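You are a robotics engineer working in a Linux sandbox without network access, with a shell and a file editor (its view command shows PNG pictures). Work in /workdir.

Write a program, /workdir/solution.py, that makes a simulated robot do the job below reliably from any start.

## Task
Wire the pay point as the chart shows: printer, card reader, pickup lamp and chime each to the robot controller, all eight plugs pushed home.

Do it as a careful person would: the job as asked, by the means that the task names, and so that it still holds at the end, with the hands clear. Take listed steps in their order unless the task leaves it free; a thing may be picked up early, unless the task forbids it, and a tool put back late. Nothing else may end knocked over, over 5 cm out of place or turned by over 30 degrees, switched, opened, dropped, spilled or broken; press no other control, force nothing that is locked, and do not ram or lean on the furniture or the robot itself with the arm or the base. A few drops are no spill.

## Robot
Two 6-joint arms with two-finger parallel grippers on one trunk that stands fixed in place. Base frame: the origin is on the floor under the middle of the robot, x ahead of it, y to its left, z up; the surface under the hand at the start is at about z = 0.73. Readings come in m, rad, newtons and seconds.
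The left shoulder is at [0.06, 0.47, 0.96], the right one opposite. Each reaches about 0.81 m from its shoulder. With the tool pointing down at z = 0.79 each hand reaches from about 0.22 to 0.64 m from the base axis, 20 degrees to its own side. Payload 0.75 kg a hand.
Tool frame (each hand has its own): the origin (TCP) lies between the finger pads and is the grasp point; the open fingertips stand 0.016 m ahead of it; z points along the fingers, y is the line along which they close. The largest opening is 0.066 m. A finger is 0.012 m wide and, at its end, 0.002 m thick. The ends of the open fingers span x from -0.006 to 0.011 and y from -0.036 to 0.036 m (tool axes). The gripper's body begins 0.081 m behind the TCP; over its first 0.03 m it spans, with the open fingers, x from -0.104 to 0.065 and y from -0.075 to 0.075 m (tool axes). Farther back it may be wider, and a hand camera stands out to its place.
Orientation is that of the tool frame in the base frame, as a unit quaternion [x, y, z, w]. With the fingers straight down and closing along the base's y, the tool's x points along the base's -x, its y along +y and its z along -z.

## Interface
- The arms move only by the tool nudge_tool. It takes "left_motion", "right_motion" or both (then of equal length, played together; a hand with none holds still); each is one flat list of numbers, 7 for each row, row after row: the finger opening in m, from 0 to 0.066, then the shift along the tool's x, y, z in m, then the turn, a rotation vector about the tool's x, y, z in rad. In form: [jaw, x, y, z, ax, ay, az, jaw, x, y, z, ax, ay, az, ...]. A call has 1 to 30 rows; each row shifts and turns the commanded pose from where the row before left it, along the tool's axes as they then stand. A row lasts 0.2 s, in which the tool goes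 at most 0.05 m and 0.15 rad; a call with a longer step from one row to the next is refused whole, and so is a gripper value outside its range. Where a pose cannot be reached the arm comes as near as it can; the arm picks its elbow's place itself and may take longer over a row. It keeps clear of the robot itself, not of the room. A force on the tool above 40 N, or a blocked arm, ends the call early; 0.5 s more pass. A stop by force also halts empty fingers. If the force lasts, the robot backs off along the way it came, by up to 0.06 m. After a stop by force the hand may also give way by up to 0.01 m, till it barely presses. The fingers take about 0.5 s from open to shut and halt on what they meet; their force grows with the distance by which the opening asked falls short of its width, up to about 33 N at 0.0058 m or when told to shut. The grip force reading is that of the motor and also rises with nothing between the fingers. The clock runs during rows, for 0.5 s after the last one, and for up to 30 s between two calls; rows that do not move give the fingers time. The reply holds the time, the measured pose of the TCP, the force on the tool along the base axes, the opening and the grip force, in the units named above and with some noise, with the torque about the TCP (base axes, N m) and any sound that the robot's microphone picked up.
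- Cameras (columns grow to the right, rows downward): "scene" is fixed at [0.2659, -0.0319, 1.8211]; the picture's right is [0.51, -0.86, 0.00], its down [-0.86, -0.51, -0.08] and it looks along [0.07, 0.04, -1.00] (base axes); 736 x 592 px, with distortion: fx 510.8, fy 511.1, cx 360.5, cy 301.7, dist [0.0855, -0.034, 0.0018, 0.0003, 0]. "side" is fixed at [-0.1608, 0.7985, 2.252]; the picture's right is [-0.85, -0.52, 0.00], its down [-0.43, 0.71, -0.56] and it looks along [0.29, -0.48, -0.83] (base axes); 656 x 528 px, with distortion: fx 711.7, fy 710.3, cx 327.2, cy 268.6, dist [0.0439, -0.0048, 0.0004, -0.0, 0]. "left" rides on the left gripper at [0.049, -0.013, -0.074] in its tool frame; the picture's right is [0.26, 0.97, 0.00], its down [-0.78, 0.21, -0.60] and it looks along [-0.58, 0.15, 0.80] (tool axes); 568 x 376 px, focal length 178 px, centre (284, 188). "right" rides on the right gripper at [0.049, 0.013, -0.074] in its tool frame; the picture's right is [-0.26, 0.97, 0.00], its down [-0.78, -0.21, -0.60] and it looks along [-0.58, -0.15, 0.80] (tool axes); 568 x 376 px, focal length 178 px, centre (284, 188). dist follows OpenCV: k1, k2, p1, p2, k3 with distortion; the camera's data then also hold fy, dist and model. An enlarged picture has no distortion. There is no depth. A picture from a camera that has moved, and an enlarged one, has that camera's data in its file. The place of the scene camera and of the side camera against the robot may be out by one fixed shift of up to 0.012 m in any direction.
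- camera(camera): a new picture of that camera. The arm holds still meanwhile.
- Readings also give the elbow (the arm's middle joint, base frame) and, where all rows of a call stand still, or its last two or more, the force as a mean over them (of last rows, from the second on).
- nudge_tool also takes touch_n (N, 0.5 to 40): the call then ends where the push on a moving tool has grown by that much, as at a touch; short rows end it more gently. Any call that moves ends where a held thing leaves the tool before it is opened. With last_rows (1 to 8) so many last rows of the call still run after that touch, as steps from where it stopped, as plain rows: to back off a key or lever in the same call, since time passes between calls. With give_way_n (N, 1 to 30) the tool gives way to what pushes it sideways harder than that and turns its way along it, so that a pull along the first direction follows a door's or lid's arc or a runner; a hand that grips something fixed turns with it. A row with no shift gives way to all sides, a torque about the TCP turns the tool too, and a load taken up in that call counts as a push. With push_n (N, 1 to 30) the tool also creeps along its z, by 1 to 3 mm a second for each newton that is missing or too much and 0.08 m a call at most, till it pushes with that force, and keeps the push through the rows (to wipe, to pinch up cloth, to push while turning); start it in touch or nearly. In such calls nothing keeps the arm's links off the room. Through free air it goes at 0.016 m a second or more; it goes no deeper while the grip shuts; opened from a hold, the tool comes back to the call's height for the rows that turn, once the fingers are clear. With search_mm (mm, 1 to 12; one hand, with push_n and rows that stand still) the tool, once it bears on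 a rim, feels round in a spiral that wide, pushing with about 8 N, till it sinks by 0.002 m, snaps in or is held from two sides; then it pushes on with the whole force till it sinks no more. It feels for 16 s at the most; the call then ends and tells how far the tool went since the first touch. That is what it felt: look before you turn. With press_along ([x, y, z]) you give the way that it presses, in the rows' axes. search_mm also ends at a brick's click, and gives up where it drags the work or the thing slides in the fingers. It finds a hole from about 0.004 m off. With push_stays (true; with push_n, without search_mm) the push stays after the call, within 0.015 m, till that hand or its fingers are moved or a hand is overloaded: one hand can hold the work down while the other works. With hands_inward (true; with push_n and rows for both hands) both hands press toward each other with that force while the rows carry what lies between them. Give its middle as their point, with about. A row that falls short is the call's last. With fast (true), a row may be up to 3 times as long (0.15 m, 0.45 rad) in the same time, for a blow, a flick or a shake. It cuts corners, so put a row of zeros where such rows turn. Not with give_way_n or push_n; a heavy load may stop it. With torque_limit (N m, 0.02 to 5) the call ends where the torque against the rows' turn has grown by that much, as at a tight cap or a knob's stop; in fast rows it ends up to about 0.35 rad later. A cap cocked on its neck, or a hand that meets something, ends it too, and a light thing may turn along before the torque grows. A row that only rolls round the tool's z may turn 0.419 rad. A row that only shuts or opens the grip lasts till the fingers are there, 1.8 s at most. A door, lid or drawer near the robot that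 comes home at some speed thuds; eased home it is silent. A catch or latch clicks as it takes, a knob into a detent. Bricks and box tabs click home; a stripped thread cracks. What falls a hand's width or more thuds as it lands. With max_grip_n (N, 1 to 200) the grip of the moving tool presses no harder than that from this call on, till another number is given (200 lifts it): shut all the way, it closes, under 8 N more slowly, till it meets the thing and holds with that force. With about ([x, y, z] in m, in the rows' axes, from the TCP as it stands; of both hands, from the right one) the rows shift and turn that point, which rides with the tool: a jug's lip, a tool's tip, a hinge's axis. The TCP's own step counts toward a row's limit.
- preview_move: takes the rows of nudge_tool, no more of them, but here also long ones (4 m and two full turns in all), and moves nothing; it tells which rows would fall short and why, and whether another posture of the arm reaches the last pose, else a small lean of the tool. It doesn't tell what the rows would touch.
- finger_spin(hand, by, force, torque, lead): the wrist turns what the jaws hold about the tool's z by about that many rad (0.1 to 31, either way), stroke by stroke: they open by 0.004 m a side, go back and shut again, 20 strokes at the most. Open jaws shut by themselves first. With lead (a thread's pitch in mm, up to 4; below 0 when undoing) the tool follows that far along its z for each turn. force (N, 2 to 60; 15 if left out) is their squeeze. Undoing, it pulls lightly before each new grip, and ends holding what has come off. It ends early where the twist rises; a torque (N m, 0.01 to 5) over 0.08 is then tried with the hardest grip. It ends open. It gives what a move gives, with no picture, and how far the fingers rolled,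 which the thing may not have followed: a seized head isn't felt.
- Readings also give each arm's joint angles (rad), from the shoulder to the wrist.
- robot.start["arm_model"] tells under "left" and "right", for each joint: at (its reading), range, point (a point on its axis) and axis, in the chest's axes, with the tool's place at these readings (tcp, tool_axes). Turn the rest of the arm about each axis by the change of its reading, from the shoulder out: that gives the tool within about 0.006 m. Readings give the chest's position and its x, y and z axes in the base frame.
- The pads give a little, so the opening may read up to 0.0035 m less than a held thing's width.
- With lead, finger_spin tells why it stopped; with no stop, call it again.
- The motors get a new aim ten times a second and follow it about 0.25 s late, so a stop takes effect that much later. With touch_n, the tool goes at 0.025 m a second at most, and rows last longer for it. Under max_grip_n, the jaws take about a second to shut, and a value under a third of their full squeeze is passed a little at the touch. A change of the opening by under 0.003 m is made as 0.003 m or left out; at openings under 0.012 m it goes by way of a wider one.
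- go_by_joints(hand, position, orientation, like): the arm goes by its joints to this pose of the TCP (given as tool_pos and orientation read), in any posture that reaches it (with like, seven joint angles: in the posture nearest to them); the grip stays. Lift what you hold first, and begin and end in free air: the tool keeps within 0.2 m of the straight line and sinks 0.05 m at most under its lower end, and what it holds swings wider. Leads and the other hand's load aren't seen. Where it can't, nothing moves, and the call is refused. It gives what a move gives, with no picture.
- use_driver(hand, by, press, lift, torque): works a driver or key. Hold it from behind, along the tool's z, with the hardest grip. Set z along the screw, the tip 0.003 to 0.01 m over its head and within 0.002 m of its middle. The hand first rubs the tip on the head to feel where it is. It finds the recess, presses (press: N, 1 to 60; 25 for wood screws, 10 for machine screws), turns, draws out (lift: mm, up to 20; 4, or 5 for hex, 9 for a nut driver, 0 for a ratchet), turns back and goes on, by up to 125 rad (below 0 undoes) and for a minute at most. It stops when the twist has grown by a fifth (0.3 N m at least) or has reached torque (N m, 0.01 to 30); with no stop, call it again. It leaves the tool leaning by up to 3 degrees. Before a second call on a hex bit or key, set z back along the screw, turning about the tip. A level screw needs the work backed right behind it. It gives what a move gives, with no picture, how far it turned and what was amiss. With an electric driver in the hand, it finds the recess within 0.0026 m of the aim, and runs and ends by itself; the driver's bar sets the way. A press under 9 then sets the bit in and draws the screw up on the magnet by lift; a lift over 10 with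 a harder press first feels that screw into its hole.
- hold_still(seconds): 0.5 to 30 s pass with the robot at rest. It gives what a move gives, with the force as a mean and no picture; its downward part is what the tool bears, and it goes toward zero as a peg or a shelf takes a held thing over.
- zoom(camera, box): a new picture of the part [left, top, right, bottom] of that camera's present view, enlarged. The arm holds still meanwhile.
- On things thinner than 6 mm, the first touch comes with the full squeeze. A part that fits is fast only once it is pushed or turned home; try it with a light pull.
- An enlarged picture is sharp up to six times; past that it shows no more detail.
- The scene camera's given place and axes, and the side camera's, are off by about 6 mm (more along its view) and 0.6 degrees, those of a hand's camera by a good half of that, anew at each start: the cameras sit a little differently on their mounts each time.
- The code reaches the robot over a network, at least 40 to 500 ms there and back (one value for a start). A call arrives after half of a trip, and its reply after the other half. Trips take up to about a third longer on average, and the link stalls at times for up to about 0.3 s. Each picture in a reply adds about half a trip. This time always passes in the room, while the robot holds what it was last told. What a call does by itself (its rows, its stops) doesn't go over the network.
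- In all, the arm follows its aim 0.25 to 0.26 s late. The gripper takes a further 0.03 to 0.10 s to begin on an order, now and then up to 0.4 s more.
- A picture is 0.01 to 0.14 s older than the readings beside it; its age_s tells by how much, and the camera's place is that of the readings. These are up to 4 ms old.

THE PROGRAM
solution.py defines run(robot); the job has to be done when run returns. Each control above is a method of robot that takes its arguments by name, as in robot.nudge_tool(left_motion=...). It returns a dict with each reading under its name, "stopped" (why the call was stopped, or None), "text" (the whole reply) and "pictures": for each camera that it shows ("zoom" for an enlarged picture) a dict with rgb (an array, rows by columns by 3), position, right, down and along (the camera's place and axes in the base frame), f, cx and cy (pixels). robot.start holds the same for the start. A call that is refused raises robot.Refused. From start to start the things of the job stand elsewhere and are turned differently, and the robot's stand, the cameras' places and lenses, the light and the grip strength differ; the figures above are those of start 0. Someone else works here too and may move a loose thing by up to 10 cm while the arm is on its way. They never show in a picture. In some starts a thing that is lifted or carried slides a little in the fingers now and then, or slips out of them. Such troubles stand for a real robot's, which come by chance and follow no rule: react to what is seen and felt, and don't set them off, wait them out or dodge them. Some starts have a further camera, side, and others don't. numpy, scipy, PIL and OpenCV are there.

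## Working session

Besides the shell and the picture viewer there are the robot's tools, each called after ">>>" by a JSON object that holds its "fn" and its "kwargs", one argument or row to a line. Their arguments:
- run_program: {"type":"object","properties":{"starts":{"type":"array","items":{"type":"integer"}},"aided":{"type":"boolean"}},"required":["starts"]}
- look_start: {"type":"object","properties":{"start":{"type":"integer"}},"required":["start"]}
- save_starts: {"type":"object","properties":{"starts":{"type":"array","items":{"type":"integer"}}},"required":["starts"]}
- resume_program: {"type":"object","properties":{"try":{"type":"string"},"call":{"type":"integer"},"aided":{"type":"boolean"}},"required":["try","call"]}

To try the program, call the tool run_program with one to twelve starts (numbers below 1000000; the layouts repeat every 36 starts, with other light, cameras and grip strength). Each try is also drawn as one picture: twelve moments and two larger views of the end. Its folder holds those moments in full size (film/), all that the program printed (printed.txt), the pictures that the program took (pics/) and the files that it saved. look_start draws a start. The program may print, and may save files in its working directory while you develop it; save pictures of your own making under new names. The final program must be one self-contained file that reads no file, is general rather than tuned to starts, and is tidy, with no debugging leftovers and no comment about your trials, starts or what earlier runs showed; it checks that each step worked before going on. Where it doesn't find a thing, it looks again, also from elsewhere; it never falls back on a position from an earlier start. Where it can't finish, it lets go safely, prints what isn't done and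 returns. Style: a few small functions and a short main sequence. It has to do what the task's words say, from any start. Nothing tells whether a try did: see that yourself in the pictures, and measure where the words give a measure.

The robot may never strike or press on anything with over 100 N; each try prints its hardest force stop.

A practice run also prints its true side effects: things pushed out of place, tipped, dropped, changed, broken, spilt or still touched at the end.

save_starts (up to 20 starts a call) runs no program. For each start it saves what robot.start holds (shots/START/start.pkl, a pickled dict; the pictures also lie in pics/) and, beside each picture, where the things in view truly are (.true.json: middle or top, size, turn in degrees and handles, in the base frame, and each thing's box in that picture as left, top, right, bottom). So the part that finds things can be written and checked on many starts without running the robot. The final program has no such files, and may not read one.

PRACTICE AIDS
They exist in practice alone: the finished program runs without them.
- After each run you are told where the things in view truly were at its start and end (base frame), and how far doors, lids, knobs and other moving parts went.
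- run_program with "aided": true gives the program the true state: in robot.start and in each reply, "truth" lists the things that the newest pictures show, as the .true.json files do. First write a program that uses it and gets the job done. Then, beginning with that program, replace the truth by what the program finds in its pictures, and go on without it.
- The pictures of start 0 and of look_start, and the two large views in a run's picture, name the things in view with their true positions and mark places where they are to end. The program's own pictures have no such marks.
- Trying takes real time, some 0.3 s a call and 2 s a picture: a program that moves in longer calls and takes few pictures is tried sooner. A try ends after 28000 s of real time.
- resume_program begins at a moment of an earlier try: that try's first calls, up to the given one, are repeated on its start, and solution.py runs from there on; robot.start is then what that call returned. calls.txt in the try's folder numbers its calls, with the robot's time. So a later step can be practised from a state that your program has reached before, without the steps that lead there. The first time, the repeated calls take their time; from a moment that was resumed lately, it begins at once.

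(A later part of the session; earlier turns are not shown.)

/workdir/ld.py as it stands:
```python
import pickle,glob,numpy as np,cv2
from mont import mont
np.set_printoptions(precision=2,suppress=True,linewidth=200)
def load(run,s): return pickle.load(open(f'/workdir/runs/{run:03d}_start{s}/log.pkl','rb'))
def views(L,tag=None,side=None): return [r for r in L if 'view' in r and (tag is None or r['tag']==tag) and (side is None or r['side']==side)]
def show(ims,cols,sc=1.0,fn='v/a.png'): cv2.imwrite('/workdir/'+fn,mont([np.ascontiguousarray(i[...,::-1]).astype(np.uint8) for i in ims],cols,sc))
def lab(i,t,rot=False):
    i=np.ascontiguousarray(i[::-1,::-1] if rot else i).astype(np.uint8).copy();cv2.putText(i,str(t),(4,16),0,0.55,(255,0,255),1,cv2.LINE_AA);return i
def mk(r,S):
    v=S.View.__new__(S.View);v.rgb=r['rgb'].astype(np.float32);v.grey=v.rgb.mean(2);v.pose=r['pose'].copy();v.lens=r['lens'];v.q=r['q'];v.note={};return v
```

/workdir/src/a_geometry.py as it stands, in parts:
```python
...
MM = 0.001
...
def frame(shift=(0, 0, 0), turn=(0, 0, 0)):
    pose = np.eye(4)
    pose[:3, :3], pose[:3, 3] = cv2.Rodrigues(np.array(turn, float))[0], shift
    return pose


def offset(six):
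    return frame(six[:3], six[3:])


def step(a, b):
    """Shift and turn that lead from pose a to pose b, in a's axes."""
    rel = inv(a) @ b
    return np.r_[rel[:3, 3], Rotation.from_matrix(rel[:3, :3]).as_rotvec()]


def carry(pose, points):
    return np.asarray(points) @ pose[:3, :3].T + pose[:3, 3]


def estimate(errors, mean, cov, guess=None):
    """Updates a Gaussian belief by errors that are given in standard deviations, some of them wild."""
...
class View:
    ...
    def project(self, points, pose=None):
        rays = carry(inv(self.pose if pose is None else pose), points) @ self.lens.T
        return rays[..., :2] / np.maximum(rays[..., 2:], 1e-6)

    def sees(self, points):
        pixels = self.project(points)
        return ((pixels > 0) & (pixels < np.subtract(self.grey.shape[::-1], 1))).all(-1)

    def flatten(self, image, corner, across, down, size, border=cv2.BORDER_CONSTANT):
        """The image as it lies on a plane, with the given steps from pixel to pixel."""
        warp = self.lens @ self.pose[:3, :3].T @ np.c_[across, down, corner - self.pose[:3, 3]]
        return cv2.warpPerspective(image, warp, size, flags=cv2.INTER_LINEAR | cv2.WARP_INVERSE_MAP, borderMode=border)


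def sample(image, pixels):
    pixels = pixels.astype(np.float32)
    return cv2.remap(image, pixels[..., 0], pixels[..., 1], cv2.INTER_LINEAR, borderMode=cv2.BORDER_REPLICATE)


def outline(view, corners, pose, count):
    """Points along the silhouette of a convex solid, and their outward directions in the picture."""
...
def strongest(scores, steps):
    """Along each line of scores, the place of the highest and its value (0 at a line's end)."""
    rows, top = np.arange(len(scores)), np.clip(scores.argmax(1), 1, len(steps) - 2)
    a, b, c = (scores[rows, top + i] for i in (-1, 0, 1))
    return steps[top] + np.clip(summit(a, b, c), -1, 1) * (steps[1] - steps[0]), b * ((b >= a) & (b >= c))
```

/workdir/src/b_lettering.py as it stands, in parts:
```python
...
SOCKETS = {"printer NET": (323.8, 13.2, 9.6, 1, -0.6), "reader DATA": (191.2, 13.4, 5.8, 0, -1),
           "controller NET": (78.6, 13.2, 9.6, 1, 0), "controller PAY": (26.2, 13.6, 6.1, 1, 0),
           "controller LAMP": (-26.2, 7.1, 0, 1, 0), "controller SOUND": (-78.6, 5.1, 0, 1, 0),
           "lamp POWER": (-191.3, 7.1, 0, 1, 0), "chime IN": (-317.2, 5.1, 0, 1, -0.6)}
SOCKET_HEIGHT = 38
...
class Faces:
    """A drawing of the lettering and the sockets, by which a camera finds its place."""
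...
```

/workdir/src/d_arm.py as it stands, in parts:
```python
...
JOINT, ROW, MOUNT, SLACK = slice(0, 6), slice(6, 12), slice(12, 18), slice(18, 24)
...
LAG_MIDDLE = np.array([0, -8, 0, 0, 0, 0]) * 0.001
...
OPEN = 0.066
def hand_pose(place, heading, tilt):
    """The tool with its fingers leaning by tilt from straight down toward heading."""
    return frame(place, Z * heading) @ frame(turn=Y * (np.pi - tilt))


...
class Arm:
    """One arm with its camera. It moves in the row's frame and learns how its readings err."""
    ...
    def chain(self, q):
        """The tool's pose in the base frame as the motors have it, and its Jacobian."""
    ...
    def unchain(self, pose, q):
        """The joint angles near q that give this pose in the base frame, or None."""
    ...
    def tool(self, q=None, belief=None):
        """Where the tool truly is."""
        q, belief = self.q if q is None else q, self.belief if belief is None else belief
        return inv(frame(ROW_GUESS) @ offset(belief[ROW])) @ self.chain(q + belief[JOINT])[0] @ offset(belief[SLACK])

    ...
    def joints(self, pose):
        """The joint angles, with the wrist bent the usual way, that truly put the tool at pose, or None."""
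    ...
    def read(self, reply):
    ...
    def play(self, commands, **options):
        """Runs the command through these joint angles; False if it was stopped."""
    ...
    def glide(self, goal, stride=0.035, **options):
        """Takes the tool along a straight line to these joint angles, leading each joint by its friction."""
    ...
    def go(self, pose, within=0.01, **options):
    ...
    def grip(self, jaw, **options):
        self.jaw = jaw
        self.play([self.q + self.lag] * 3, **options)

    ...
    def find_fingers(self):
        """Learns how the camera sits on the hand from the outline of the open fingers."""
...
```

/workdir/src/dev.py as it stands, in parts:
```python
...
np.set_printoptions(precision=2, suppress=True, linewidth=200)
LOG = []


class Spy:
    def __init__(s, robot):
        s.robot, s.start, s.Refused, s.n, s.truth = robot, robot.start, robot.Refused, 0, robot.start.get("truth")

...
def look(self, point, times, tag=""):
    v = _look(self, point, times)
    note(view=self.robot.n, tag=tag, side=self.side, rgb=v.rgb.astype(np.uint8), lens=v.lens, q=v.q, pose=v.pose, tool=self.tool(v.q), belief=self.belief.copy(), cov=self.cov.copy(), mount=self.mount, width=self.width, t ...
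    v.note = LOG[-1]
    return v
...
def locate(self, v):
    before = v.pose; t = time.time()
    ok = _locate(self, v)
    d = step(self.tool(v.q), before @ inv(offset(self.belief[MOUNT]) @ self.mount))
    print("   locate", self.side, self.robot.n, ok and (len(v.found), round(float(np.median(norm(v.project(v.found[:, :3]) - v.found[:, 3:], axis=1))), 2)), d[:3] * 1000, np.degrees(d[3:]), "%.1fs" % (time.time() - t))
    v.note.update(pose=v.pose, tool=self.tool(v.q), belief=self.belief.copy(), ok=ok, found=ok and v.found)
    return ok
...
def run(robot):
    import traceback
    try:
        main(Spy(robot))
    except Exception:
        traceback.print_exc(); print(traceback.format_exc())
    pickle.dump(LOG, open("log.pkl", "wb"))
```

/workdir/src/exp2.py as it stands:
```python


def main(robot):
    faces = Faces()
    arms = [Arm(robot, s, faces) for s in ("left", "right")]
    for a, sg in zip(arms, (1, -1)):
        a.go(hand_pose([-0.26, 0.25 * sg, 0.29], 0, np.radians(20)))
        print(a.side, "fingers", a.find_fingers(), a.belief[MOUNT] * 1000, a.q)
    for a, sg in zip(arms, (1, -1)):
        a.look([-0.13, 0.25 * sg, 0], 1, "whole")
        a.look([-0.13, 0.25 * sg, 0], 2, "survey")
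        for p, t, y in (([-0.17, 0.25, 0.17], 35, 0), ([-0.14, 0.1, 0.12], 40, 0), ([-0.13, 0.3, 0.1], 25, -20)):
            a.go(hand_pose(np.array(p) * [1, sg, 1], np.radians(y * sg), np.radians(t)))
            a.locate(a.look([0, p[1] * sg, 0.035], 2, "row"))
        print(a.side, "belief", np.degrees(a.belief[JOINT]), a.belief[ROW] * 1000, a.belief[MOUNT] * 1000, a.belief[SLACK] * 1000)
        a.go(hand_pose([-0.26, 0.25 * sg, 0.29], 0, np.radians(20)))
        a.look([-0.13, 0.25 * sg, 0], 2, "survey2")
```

View /workdir/v/a.png

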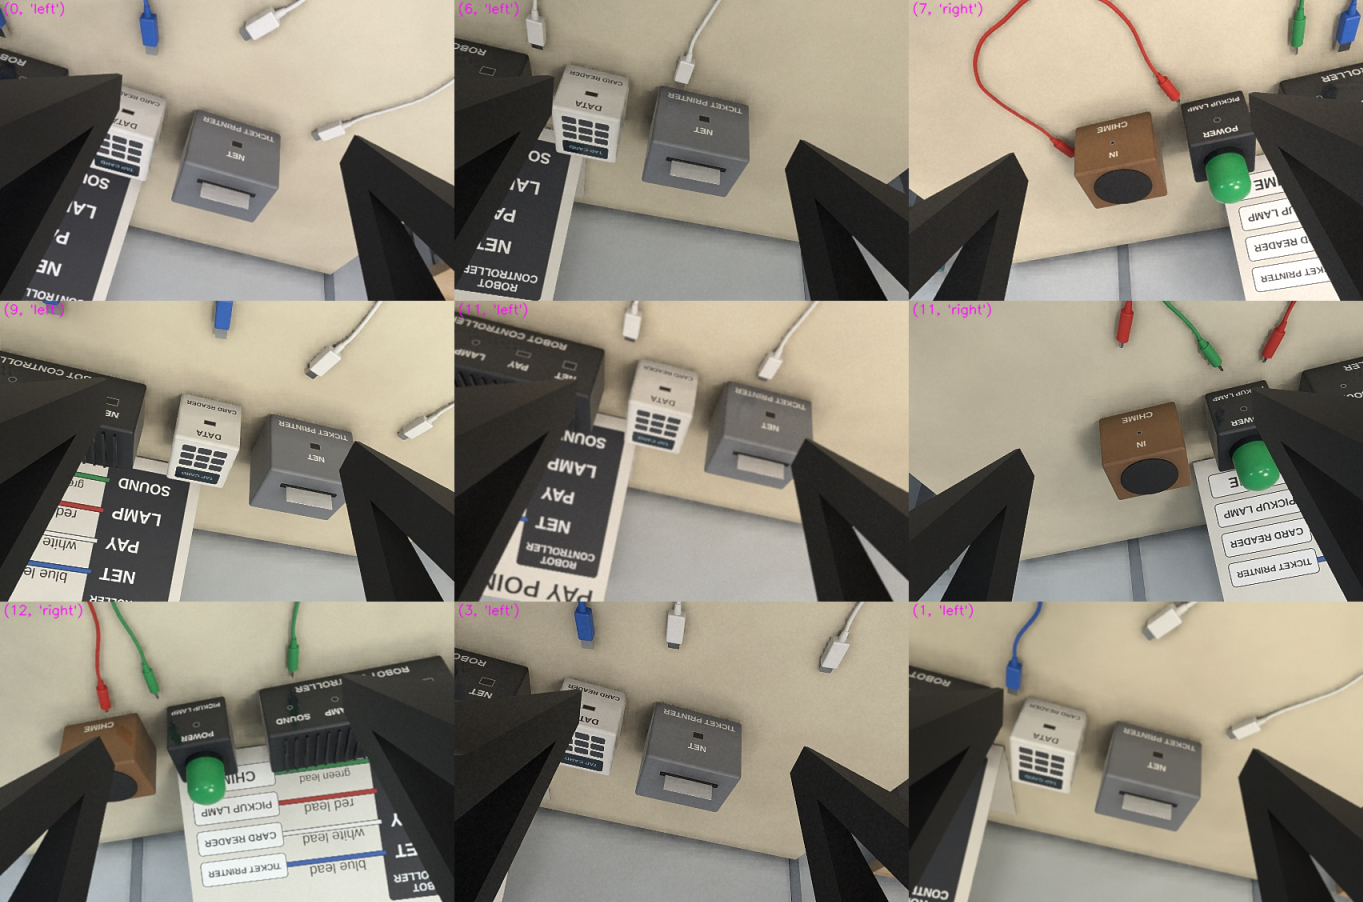

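View /workdir/v/b.png

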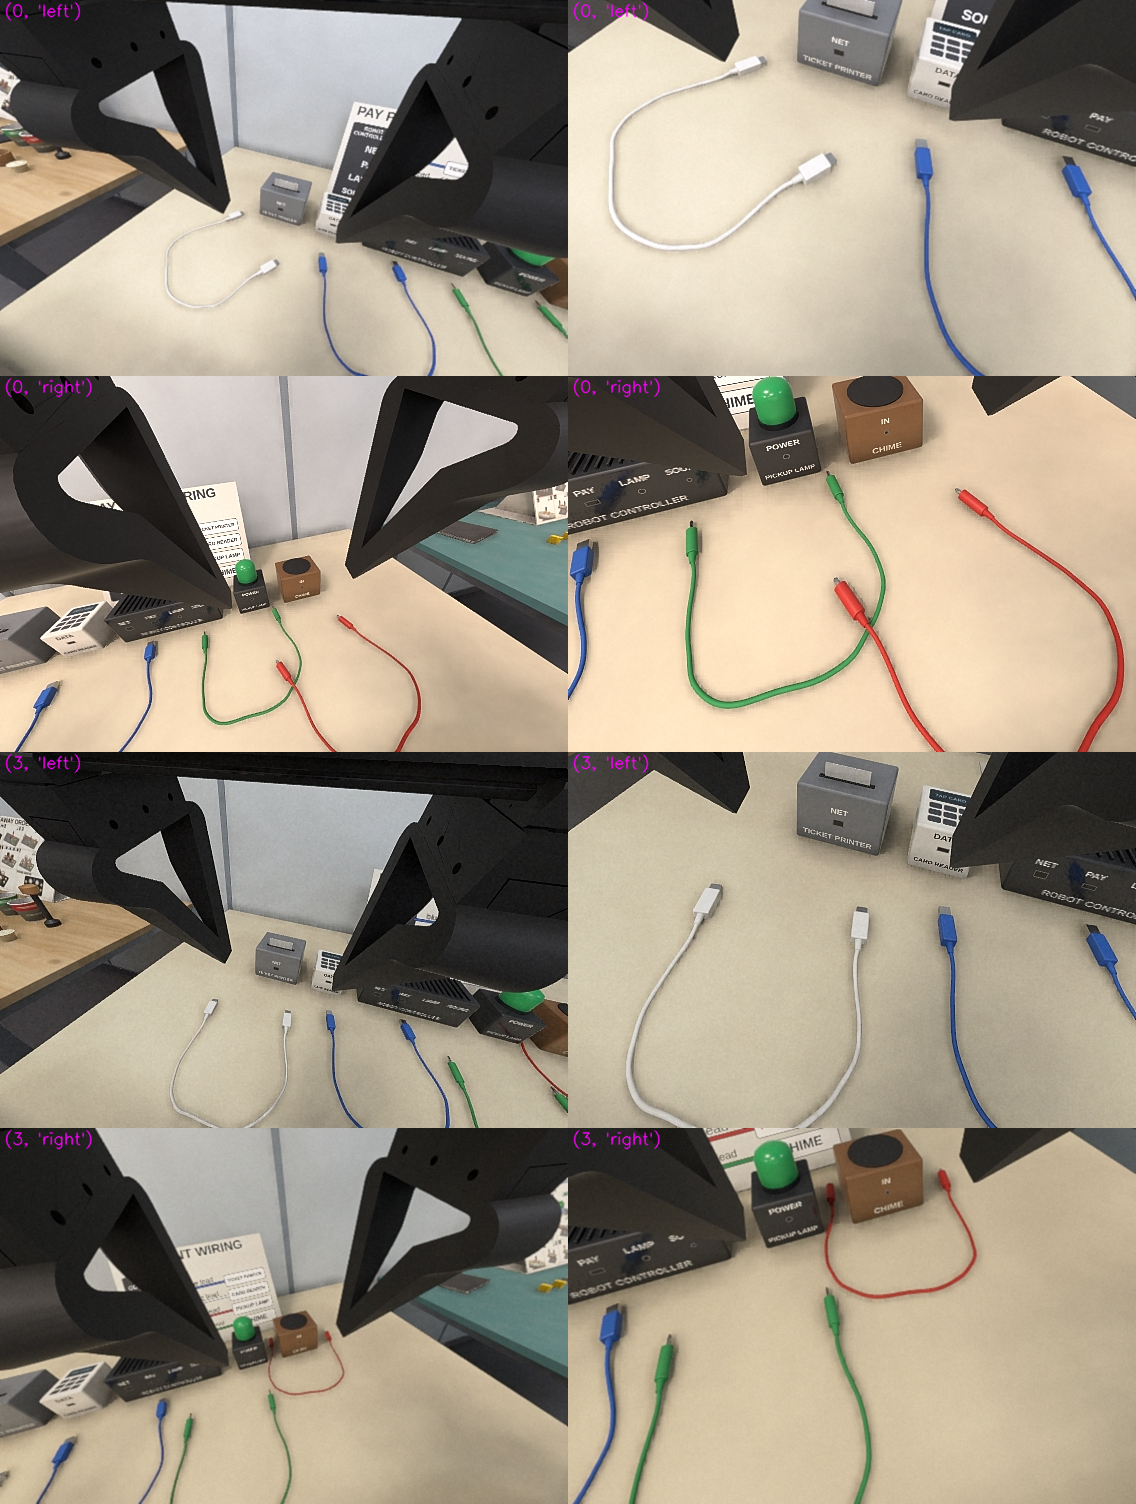

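```bash
cd /workdir && cat > src/c_plugs.py <<'E'


# ---------------------------------------------------------------- the plugs

# Left and right side, depth and height of what stands on the table (mm).
DEVICES = [(382, 266, 90, 88), (230, 152, 76, 68), (110, -110, 72, 76), (-154, -228, 72, 125), (-269, -365, 72, 74)]


def solid(back, front, width, height, radius):
    """Points on a bar along x with rounded edges (mm); without height it is round."""
    turns = (np.arange(32) + 0.5) * np.pi / 16
    circle = np.c_[np.cos(turns), np.sin(turns)]
    core = np.sign(circle) * (np.array([width, height]) / 2 - radius) if height else circle * (width / 2 - radius)
    return MM * np.concatenate([np.c_[np.full(32, end + way * radius * (np.sin(a) - 1)), core + circle * radius * np.cos(a)]
                                for end, way in ((back, -1), (front, 1)) for a in np.linspace(0, np.pi / 2, 4)])


class Lead:
    """A lead and its plugs. A plug's frame is on its axis where body and metal tip meet; x points forward."""

    def __init__(self, colour, body, tip, sockets):
        self.colour, self.sockets = colour, sockets
        self.length, self.width, self.height = np.array([*body[:2], body[2] or body[1]]) * MM
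        self.reach = tip[0] * MM
        self.body, self.tip = solid(-body[0], 0, *body[1:], 1.5), solid(-1, *tip, 0.2)
        self.boot = np.r_[solid(-body[0], -body[0] + 1, 8, 0, 0.1), solid(-body[0] - 10, -body[0], 5.5, 0, 0.1)]

    def likeness(self, rgb, table):
        """From 0 to 1, how much each pixel has the lead's colour, given the table's."""
        tones = np.log(rgb + 10) - np.log(table + 10)
        r, g, b = np.moveaxis(tones, -1, 0)
        if self.colour == "white":
            hue = np.minimum((b - (r + g) / 2) / 0.08, 3 - np.ptp(tones, axis=-1) / 0.2)
            return np.clip(np.minimum(hue, (g + 0.7) / 0.25), 0, 1).astype(np.float32)
        hue = dict(red=(r - np.maximum(g, b) - 0.25) / 0.6, green=(g - np.maximum(r, b)) / 0.45,
                   blue=(b - np.maximum(r, g) - 0.15) / 0.5)[self.colour]
        return np.clip(hue, 0, 1).astype(np.float32)


LEADS = [Lead("blue", (30, 15, 14), (13, 11.7, 8), ("printer NET", "controller NET")),
         Lead("white", (27, 17, 12), (12, 12, 4.5), ("reader DATA", "controller PAY")),
         Lead("green", (30, 12, 0), (14, 3.5, 0), ("chime IN", "controller SOUND")),
         Lead("red", (30, 13, 0), (10, 5.5, 0), ("lamp POWER", "controller LAMP"))]


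def shade(view, solids):
    """The pixels that these convex solids cover."""
    mask = np.zeros(view.grey.shape, np.uint8)
    for points in solids:
        cv2.fillConvexPoly(mask, cv2.convexHull(np.clip(view.project(points), -9999, 9999).round().astype(np.int32)), 1)
    return mask


def device_solids():
    return [np.array([[x, y, z] for x in (0, depth) for y in (left, right) for z in (0, height)]) * MM
            for left, right, depth, height in DEVICES]


class Plan:
    """A lead's colour as seen from above, one pixel to the millimetre."""
    CORNER, SIZE = np.array([0.13, 0.7]), (1400, 520)

    def __init__(self, view, lead, table):
        like = lead.likeness(cv2.GaussianBlur(view.rgb, (0, 0), 0.7), table) * (1 - shade(view, device_solids()))
        self.map = view.flatten(like, np.r_[self.CORNER, lead.height / 2], -Y * MM, -X * MM, self.SIZE)

    def at(self, points):
        return sample(self.map, ((self.CORNER - points[..., :2]) / MM)[..., ::-1])

    def place(self, pixel):
        return self.CORNER - np.asarray(pixel)[..., ::-1] * MM


def find_plugs(view, lead, table):
    """The poses of a lead's plugs that lie on the table in this picture, the clearest first."""
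    plan = Plan(view, lead, table)
    disc = cv2.getStructuringElement(cv2.MORPH_ELLIPSE, (11, 11))
    _, _, stats, middles = cv2.connectedComponentsWithStats(cv2.morphologyEx(np.uint8(plan.map > 0.5), cv2.MORPH_OPEN, disc))
    half, side = lead.length / 2, lead.width / 2 + 0.008
    probes = np.array([(x, y, 1) for x in np.linspace(-half, half, 5) * 0.9 for y in (-0.003, 0.003)]
                      + [(-half - x, 0, 1.5) for x in (0.006, 0.01, 0.014, 0.018)]
                      + [(half + x, 0, -1) for x in (0.016, 0.02, 0.024)]
                      + [(x, y, -0.7) for x in (-half, 0, half) for y in (-side, side)])
    found = []
    for area, middle in zip(stats[1:, cv2.CC_STAT_AREA], middles[1:]):
        if 0.5 < area * MM * MM / (lead.length * lead.width) < 3.5:
            poses = [frame([*plan.place(middle), lead.height / 2], Z * a) for a in np.radians(np.arange(0, 360, 4))]
            scores = plan.at(np.array([carry(pose, probes * [1, 1, 0]) for pose in poses])) @ probes[:, 2] / 16
            best = np.convolve(np.tile(scores, 3), np.ones(5), "same")[90:180].argmax()
            pose, quality = fit_plug(view, lead, table, poses[best] @ frame(X * half), LYING)
            found.append((scores[best], quality, pose))
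    return sorted(found, key=lambda plug: -plug[0])


LYING = np.array([0.004, 0.004, 0.0005, 0.01, 0.01, 0.2])


def fit_plug(view, lead, table, pose, spread, hidden=()):
    """Draws a plug's pose to its outline in a picture; also gives the share of the outline that fits."""
    pixel = norm(pose[:3, 3] - view.pose[:3, 3]) / view.lens[0, 0]
    smooth = cv2.GaussianBlur(view.rgb, (0, 0), 0.8)
    like, six = lead.likeness(smooth, table), np.zeros(6)
    for reach in np.maximum(np.array([4, 3, 2, 1, 0.6]) * MM / pixel, 2.5):
        now = pose @ offset(six)
        points, normals = outline(view, lead.body, now, 120)
        pixels = view.project(carry(now, points))
        steps = np.linspace(-reach, reach, 33)
        lines = pixels[:, None] + normals[:, None] * steps[:, None]
        inside, outside = (sample(like, lines + normals[:, None] * way * max(1.5, 0.4 * MM / pixel)) for way in (-1, 1))
        edge = norm(sample(smooth, lines + normals[:, None]) - sample(smooth, lines - normals[:, None]), axis=-1)
        along, strength = strongest(edge * np.clip(2 * (inside - outside), 0, 1), steps)
        covered = shade(view, [carry(now, lead.boot), *hidden]).astype(np.float32)
        shown = (sample(covered, pixels[None] + normals * 2)[0] == 0) & view.sees(carry(now, points))
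        good, pixels = shown & (strength > 4), pixels + normals * along[:, None]

        def errors(trial):
            return ((view.project(carry(pose @ offset(trial), points)) - pixels) * normals).sum(1)[good] * 3 / reach

        six = estimate(errors, np.zeros(6), np.diag(spread ** 2), six)[0]
    view.dbg = pixels, good
    return pose @ offset(six), (abs(errors(six)) < 1.5).sum() / max(shown.sum(), 30)
E
cat > build.sh <<'E'
#!/bin/bash
cd /workdir/src; cat a_geometry.py b_lettering.py c_plugs.py d_arm.py $(ls e_*.py 2>/dev/null) > ../core.py; cat ../core.py dev.py $1 > ../solution.py
E
chmod +x build.sh; ./build.sh exp2.py; cat > t1.py <<'E'
from ld import *
import core as S,geo,time
class R: pass
ims=[]
for s in [0,1,2,3,5,6,7,8,9,10,11,12]:
    L=load(6,s);T=[t for t in L[0]['reply'].get('truth',[])] or None
    import json
    T=json.load(open(f'shots/{s}/pics/000_scene.true.json'))['things']
    for h in('left','right'):
        r=views(L,'survey2',h)[0];v=mk(r,S);table=np.median(v.rgb[:200].reshape(-1,3),0)
        row=S.ROW_GUESS+r['belief'][6:9];i=r['rgb'].copy();out=[]
        for lead in S.LEADS:
            for sc,q,P in S.find_plugs(v,lead,table):
                c=S.carry(P,[(lead.reach-lead.length-0.01)/2,0,0])+row
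                t=min((t for t in T if t['name']==lead.colour+' plug'),key=lambda t:np.linalg.norm(t['centre']-c))
                e=(c-t['centre'])[:2]*1000;a=(np.degrees(np.arctan2(P[1,0],P[0,0]))-t['yaw']-90+180)%360-180
                out.append(f'{lead.colour[0]} {sc:.2f} {q:.2f} ({e[0]:.0f},{e[1]:.0f},{a:.0f})')
                for part in(lead.body,lead.tip):
                    cv2.polylines(i,[cv2.convexHull(v.project(S.carry(P,part)).round().astype(np.int32))],True,(255,0,255))
        for d in S.device_solids(): cv2.polylines(i,[cv2.convexHull(v.project(d).round().astype(np.int32))],True,(0,255,255))
        print(s,h[0],' | '.join(out));ims.append(lab(i,(s,h),1))
show(ims[:12],3)
E
python3 t1.py
```

```text
0 l b 0.93 0.98 (-6,3,-2) | b 0.91 1.00 (-6,2,-1) | w 1.00 0.92 (-5,-1,-1) | w 1.00 0.55 (-5,-1,-1)
0 r g 0.80 0.99 (3,1,1) | g 0.76 0.89 (4,1,0) | r 0.97 1.00 (3,2,0) | r 0.94 1.00 (3,2,0)
1 l b 0.96 1.00 (3,-5,-2) | b 0.94 0.99 (2,-5,-2) | w 1.00 0.87 (1,-8,-0) | w 0.98 0.37 (5,-6,-11) | w 0.68 0.49 (267,-181,-139) | g 0.74 1.00 (3,-5,1)
1 r b 0.93 1.00 (2,-2,1) | g 0.73 0.99 (3,-2,0) | r 0.97 1.00 (2,-2,0) | r 0.92 0.98 (3,-2,0)
2 l b 1.00 0.98 (-2,0,-1) | b 0.96 1.00 (-3,-1,1) | w 1.00 0.81 (-1,-1,-0) | w 0.99 0.77 (1,-2,2)
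2 r w 0.73 0.39 (306,-395,89) | g 0.75 1.00 (3,0,0) | r 0.91 1.00 (1,-0,-1) | r 0.75 0.78 (0,0,0)
3 l b 0.96 0.98 (1,1,-1) | b 0.91 1.00 (-0,1,-0) | w 1.00 0.88 (3,1,0) | w 0.98 0.54 (2,-1,-0)
3 r b 0.98 1.00 (7,-3,2) | g 0.74 0.99 (7,-3,-1) | r 0.68 0.94 (3,-1,-180)
5 l b 0.94 0.97 (-4,2,-1) | b 0.94 1.00 (-3,4,-2) | w 1.00 0.62 (0,2,3) | w 0.99 0.52 (-0,1,-1)
5 r b 0.70 1.00 (4,-1,-1) | g 0.77 0.98 (5,-2,0) | g 0.75 1.00 (3,-1,-1) | r 0.97 1.00 (4,-0,-0) | r 0.94 1.00 (4,-1,-0)
6 l b 0.98 0.99 (-3,9,-2) | w 1.00 0.95 (-1,7,2) | w 1.00 0.63 (-2,8,-3) | w 0.71 0.76 (172,-13,-104) | g 0.84 1.00 (-4,10,-0)
6 r b 0.98 1.00 (5,1,-1) | w 0.66 0.88 (177,-358,179) | w 0.65 0.38 (181,-224,179) | g 0.74 1.00 (4,0,-0) | g 0.72 1.00 (4,-1,0) | r 0.97 1.00 (3,1,-0) | r 0.89 1.00 (3,2,-1)
7 l b 0.92 1.00 (3,1,-1) | w 0.99 0.80 (4,-2,-1) | w 0.99 0.56 (5,-0,1) | g 0.78 1.00 (3,1,-0)
7 r b 0.91 0.99 (1,-4,1) | g 0.77 0.88 (1,-5,-1) | r 0.94 1.00 (1,-4,-0) | r 0.88 1.00 (-0,-4,0)
8 l b 0.94 0.99 (1,3,-2) | b 0.94 1.00 (-0,2,1) | w 1.00 0.73 (2,-0,-1) | w 0.71 0.86 (2,1,-180)
8 r g 0.74 0.98 (1,-6,1) | r 0.97 1.00 (1,-5,-1) | r 0.85 1.00 (-0,-4,0)
9 l b 0.98 1.00 (-8,2,-1) | b 0.87 1.00 (-8,0,-0) | w 1.00 0.63 (-7,-1,4) | w 1.00 0.91 (-7,-2,-1) | g 0.77 1.00 (-8,2,0)
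9 r b 1.00 0.99 (-1,2,2) | g 0.73 0.93 (-2,2,2) | r 0.98 1.00 (-1,3,-0) | r 0.85 1.00 (-2,5,-0)
10 l b 0.95 1.00 (3,3,-2) | w 1.00 0.55 (11,6,3) | w 1.00 0.90 (6,3,-2) | w 0.77 0.45 (174,-136,146)
10 r b 0.96 0.97 (-6,0,2) | w 0.92 0.58 (152,-377,-169) | w 0.83 0.58 (145,-501,158) | g 0.77 1.00 (-7,1,-0) | r 1.00 1.00 (-5,1,-0) | r 0.98 1.00 (-5,2,0)
11 l b 0.98 0.92 (6,7,-3) | b 0.95 0.94 (6,5,-1) | w 1.00 0.74 (7,5,-2) | w 1.00 0.67 (9,5,3)
11 r b 1.00 1.00 (6,-8,1) | g 0.78 1.00 (6,-5,-1) | r 0.97 1.00 (5,-4,-1) | r 0.88 1.00 (5,-6,-0)
12 l b 1.00 0.98 (4,8,-1) | b 0.96 1.00 (3,9,1) | w 0.99 0.45 (6,9,10) | w 0.98 0.91 (5,8,-0)
12 r w 0.79 0.88 (173,-513,171) | g 0.75 0.99 (1,2,-0) | r 0.92 1.00 (1,3,0) | r 0.90 0.96 (1,2,-0)
```

View /workdir/v/a.png

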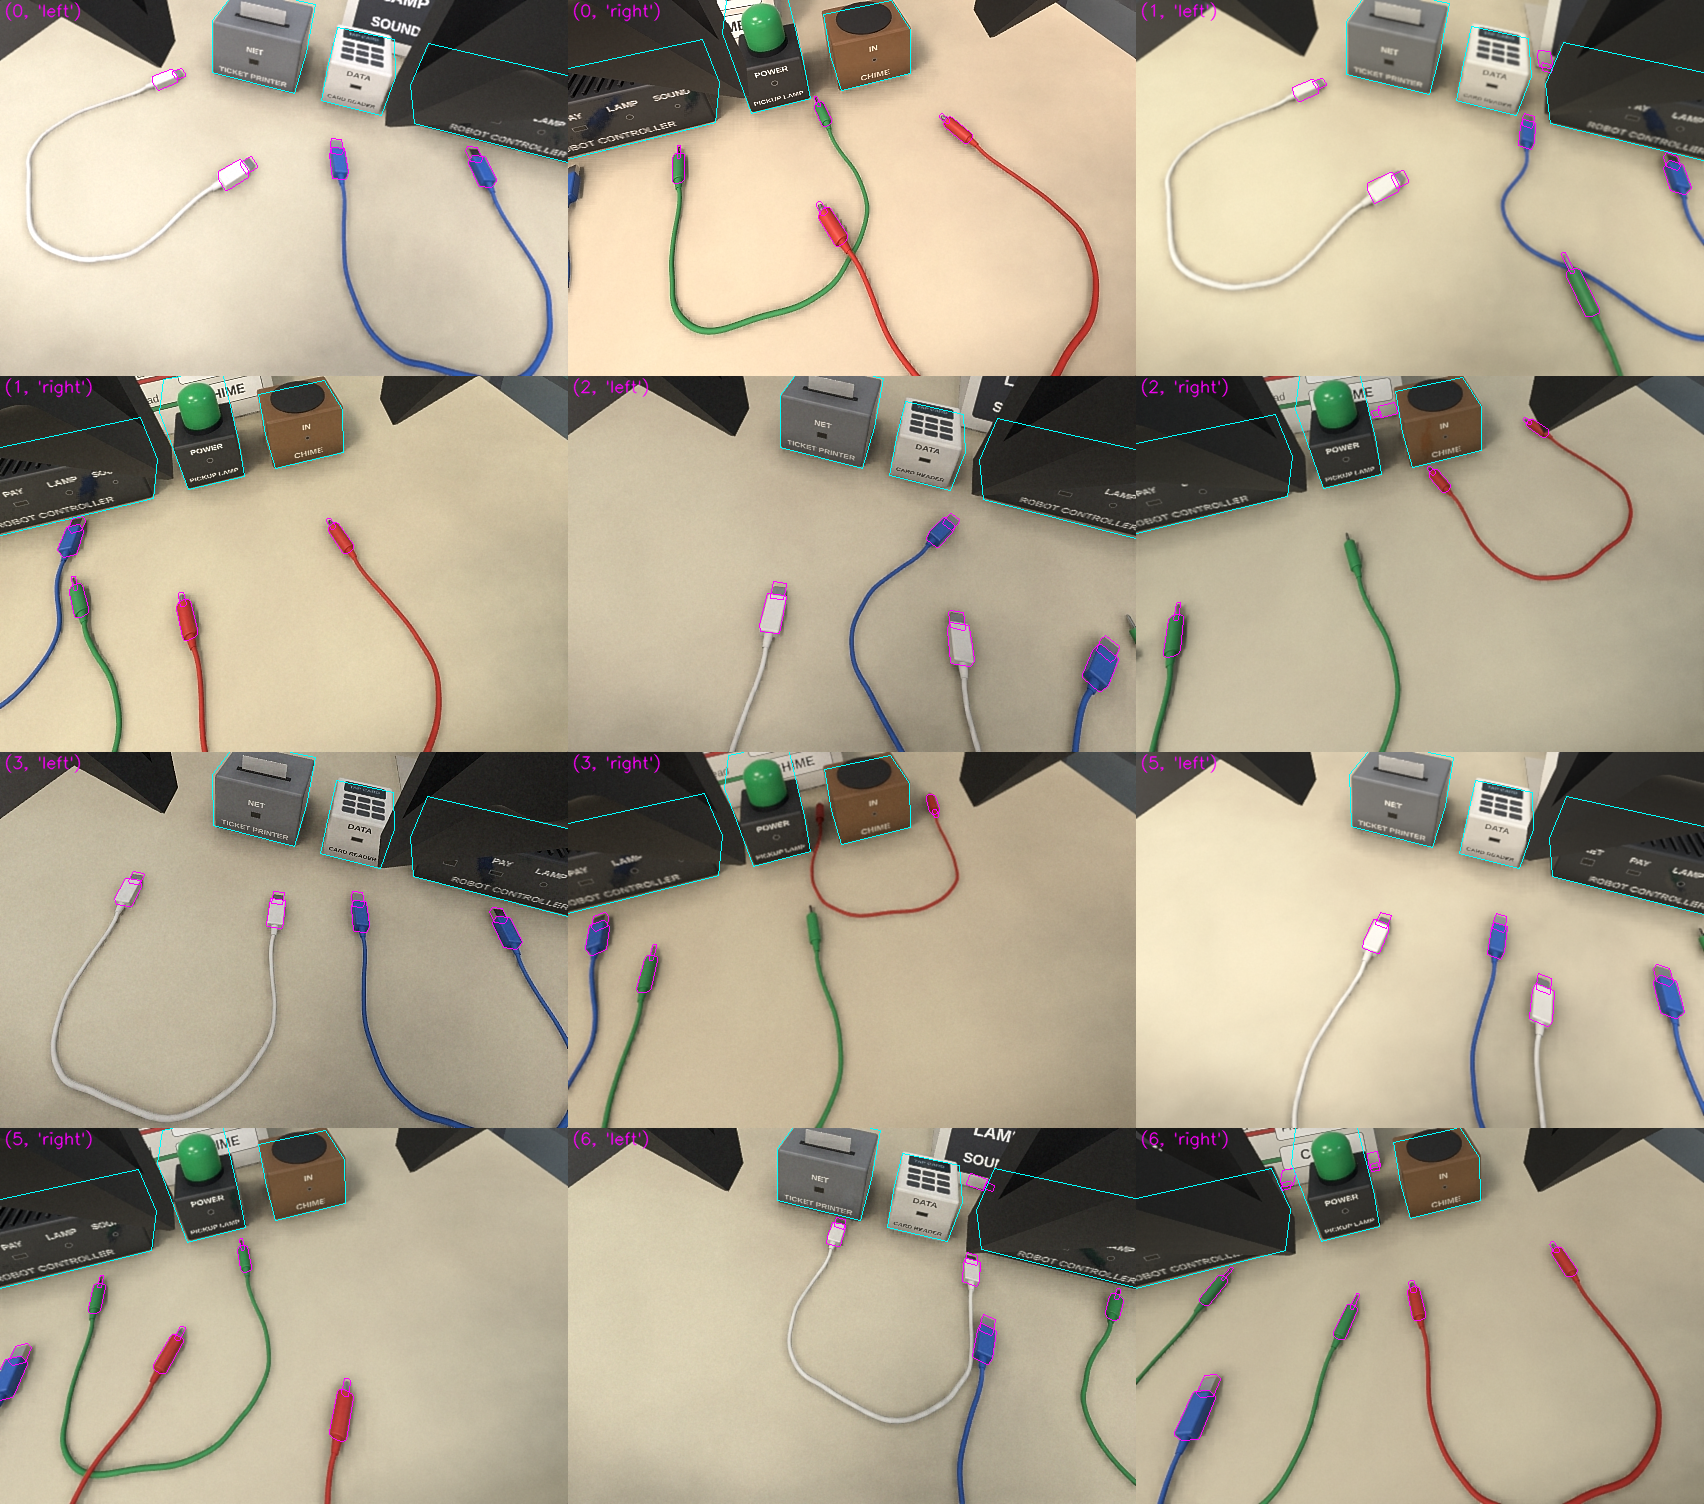

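```bash
cd /workdir && python3 - <<'E'
p='/workdir/src/dev.py';s=open(p).read()
s=s.replace('LOG = []\n','''LOG = []
TEXT = []
say = print
def print(*a):
    TEXT.append(" ".join(str(x) for x in a))
''')
s=s.replace('''traceback.print_exc(); print(traceback.format_exc())''','''say(traceback.format_exc()[-600:]); print(traceback.format_exc())''')
s+='''    open("log.txt", "w").write("\\n".join(TEXT) + "\\n")
'''
open(p,'w').write(s)
p='/workdir/src/c_plugs.py';s=open(p).read()
s=s.replace("green=(g - np.maximum(r, b)) / 0.45","green=(g - (r + b) / 2 - np.maximum(b - g, 0) * 2) / 0.5")
s=s.replace("(11, 11)","(9, 9)")
open(p,'w').write(s)
E
cat > src/exp3.py <<'E'


def info(a, tag):
    r = a.reply
    print(tag, "n", a.robot.n, "tcp", a.tool()[:3, 3] * 1000, "F", a.force, "T", np.array(r[a.side + "_torque"]), "w", a.width, r[a.side + "_grip_force"], "lag", a.lag * 1000,
          [l for l in r["text"].split("\n") if not l.startswith(("left_", "right_", "chest", "time_s"))])


def grasp_pose(lead, plug, tilt, height):
    heading = np.arctan2(plug[1, 0], plug[0, 0])
    pose = hand_pose([0, 0, 0], heading, tilt)
    low = carry(pose, [7.5 * MM, 0, 16 * MM])
    pose[:3, 3] = carry(plug, [-lead.length * 0.6, 0, 0]) * [1, 1, 0] + Z * height - low
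    return pose


def one(a, other, lead, socket, tilt, mode):
    sg = 1 if a.side == "left" else -1
    y = SOCKETS[socket][0] * MM
    a.grip(OPEN)
    a.go(hand_pose([-0.26, 0.2 * sg, 0.29], 0, np.radians(20)))
    found = [p for p in find_plugs(a.look([-0.13, 0.2 * sg, 0], 1.6, "survey"), lead, a.table) if p[0] > 0.6 and p[2][0, 3] < 0.0 and p[2][0, 0] > -0.3]
    print("found", [(round(p[0], 2), p[2][:3, 3] * 1000) for p in found])
    found = [p for p in found if all(abs(p[2][1, 3] - d) > 0.06 or p[2][0, 3] < -0.05 for d in DONE.get(lead.colour, []))]
    plug = min(found, key=lambda p: abs(p[2][1, 3] - y))[2]
    for h, within in ((0.05, 0.004), (0.017, 0.002)):
        a.go(grasp_pose(lead, plug, tilt, h), within)
        a.locate(a.look([0, plug[1, 3], 0.03], 2, "row"))
        new, q = fit_plug(a.look(carry(plug, [-0.015, 0, 0]), 3.5, "lying " + lead.colour), lead, a.table, plug, LYING)
        print("lying", step(plug, new) * 1000, q); plug = new
        LOG[-1]["plug"] = plug
        if h > 0.03: a.grip(0.036)
    for h in (0.004, 0.002, 0, -0.002):
        a.glide(a.joints(grasp_pose(lead, plug, tilt, h)))
        info(a, "down %.0f low %.1f" % (h * 1000, carry(a.tool(), [7.5 * MM, 0, 16 * MM])[2] * 1000))
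    a.grip(0)
    info(a, "shut")
    held = inv(a.tool()) @ plug
    print("held", held[:3, 3] * 1000)
    centre = hand_pose([0, 0, 0], 0, tilt); held[:3, :3] = centre[:3, :3].T; held[1, 3] = 0
    a.look(carry(a.tool() @ held, [-0.008, 0, 0]), 4, "grasped " + lead.colour); LOG[-1]["held"] = held
    a.go(frame([-0.02, 0, 0.05]) @ a.tool(), stride=0.02)
    info(a, "lifted")
    a.look(carry(a.tool() @ held, [-0.008, 0, 0]), 4, "lifted " + lead.colour); LOG[-1]["held"] = held
    home = frame([0, y, SOCKET_HEIGHT * MM])
    a.go(frame([-0.05, 0, 0.01]) @ home @ inv(held), 0.003, stride=0.025)
    for gap in (0.02, 0.008, 0.002):
        a.go(frame([-gap - lead.reach, 0, 0]) @ home @ inv(held), 0.0008)
        a.locate(a.look(home[:3, 3] - [0, 0, 0.01], 2, "row"))
        a.look(carry(a.tool() @ held, [-0.003, 0, 0]), 4, "standoff " + lead.colour); LOG[-1]["held"] = held
        print("gap", gap, step(home, a.tool() @ held) * 1000)
    info(a, "before")
    if mode == "search":
        a.play([a.q + a.lag] * 3, push_n=20, search_mm=4, press_along=held[:3, 0].tolist())
        info(a, "search"); print(step(home, a.tool() @ held) * 1000)
    else:
        base = a.q + a.lag
        for d in (0.003, 0.006, 0.01, 0.014, 0.018, 0.022, 0.026, 0.03):
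            pose = a.chain(base)[0] @ frame(held[:3, 0] * d)
            a.play([a.unchain(pose, base)] * 2)
            info(a, "push %.0f" % (d * 1000)); print("     ", step(home, a.tool() @ held) * 1000)
            if a.reply["stopped"] or abs(a.force[0]) > 25: break
    a.locate(a.look(home[:3, 3] - [0, 0, 0.01], 2, "row pushed"))
    a.look(carry(a.tool() @ held, [-0.003, 0, 0]), 4, "pushed " + lead.colour); LOG[-1]["held"] = held
    a.robot.camera(camera="scene")
    print([t for t in a.robot.truth if t["name"] == lead.colour + " plug"])
    a.play([a.unchain(a.chain(a.q + a.lag)[0] @ frame(held[:3, 0] * -0.004), a.q)] * 2); info(a, "back4")
    a.play([a.unchain(a.chain(a.q + a.lag)[0] @ frame(held[:3, 0] * -0.004), a.q)] * 2); info(a, "back8")
    a.grip(0.03); info(a, "open")
    a.lag = LAG_MIDDLE.copy()
    a.glide(a.joints(frame([-0.03, 0, 0.05]) @ a.tool()))
    a.look(home[:3, 3], 2.5, "after " + lead.colour)
    DONE.setdefault(lead.colour, []).append(y)


DONE = {}
def main(robot):
    faces = Faces()
    arms = [Arm(robot, s, faces) for s in ("left", "right")]
    for a, sg in zip(arms, (1, -1)):
        a.go(hand_pose([-0.22, 0.25 * sg, 0.16], 0, 0))
        print(a.side, "fingers", a.find_fingers(), a.belief[MOUNT] * 1000, a.q)
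        a.table = np.median(LOG[-1]["rgb"][:120].reshape(-1, 3), 0)
        for p, t, y in (([-0.17, 0.25, 0.17], 35, 0), ([-0.14, 0.1, 0.12], 40, 0)):
            a.go(hand_pose(np.array(p) * [1, sg, 1], np.radians(y * sg), np.radians(t)))
            a.locate(a.look([0, p[1] * sg, 0.035], 2, "row"))
        a.go(hand_pose([-0.26, 0.35 * sg, 0.29], 0, np.radians(20)))
    L, R = arms
    for a, o, lead, s, tilt, mode in ((L, R, LEADS[0], 0, 22, "search"), (L, R, LEADS[0], 1, 35, "plain"), (R, L, LEADS[2], 0, 22, "plain"), (R, L, LEADS[2], 1, 35, "search")):
        try:
            print("=====", lead.colour, lead.sockets[s], mode)
            one(a, o, lead, lead.sockets[s], np.radians(tilt), mode)
        except (Trouble, ValueError) as e:
            print("FAILED", repr(e))
        a.go(hand_pose([-0.26, 0.35 * (1 if a is L else -1), 0.29], 0, np.radians(20)))
E
./build.sh exp3.py; python3 -c "import solution"
```

```text
(no output)
```

>>> {"fn": "run_program", "kwargs": {
  "starts": [0,5],
  "aided": true
}}

```text
start 0: the program ran to its end; ended at 309 s after 248 calls; force stops 0; side effects: none; picture: runs/007_start0/film.png
truly, at the start (base frame, m): blue lead middle [0.364, 0.039, 0.733]; blue plug middle [0.494, -0.013, 0.737], turned -76.0 degrees; blue plug middle [0.454, 0.146, 0.737], turned -76.0 degrees; white lead middle [0.367, 0.383, 0.733]; white plug middle [0.406, 0.251, 0.736], turned -127.0 degrees; white plug middle [0.505, 0.381, 0.736], turned -127.0 degrees; red lead middle [0.303, -0.393, 0.733]; red plug middle [0.378, -0.276, 0.736], turned -69.0 degrees; red plug middle [0.437, -0.428, 0.736], turned -69.0 degrees; green lead middle [0.384, -0.224, 0.733]; green plug middle [0.485, -0.126, 0.736],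 turned -82.0 degrees; green plug middle [0.509, -0.288, 0.736], turned -82.0 degrees
truly, at the end (base frame, m): blue lead middle [0.407, 0.142, 0.736]; blue plug middle [0.513, 0.017, 0.737], turned -104.0 degrees; blue plug middle [0.51, 0.281, 0.738], turned -66.0 degrees; white lead middle [0.367, 0.383, 0.733]; white plug middle [0.406, 0.251, 0.736], turned -127.0 degrees; white plug middle [0.505, 0.381, 0.736], turned -127.0 degrees; red lead middle [0.308, -0.395, 0.733]; red plug middle [0.392, -0.292, 0.737], turned -79.0 degrees; red plug middle [0.437, -0.428, 0.736], turned -69.0 degrees; green lead middle [0.414, -0.246, 0.742]; green plug middle [0.527, -0.128, 0.772], turned -91.0 degrees; green plug middle [0.513, -0.368, 0.736], turned -103.0 degrees

start 5: the program ran to its end; ended at 255 s after 258 calls; force stops 0; side effects: none; picture: runs/007_start5/film.png
truly, at the start (base frame, m): blue lead middle [0.314, 0.046, 0.733]; blue plug middle [0.423, -0.042, 0.737], turned -93.0 degrees; blue plug middle [0.432, 0.122, 0.737], turned -93.0 degrees; white lead middle [0.277, 0.172, 0.734]; white plug middle [0.379, 0.079, 0.736], turned -96.0 degrees; white plug middle [0.396, 0.242, 0.736], turned -96.0 degrees; red lead middle [0.263, -0.196, 0.734]; red plug middle [0.402, -0.186, 0.736], turned -122.0 degrees; red plug middle [0.315, -0.324, 0.736], turned -122.0 degrees; green lead middle [0.374, -0.188, 0.733]; green plug middle [0.487, -0.105, 0.736], turned -89.0 degrees; green plug middle [0.49, -0.269, 0.736], turned -89.0 degrees; wiring chart middle [0.754, -0.123, 0.863], turned -86.0 degrees
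truly, at the end (base frame, m): blue lead middle [0.41, 0.137, 0.744]; blue plug middle [0.521, 0.029, 0.772], turned -93.0 degrees; blue plug middle [0.509, 0.27, 0.738], turned -71.0 degrees; white lead middle [0.29, 0.169, 0.733]; white plug middle [0.405, 0.074, 0.736], turned -98.0 degrees; white plug middle [0.396, 0.242, 0.736], turned -96.0 degrees; red lead middle [0.262, -0.195, 0.733]; red plug middle [0.4, -0.184, 0.737], turned -124.0 degrees; red plug middle [0.315, -0.324, 0.736], turned -122.0 degrees; green lead middle [0.411, -0.233, 0.74]; green plug middle [0.523, -0.128, 0.772], turned -90.0 degrees; green plug middle [0.513, -0.363, 0.736], turned -106.0 degrees
```

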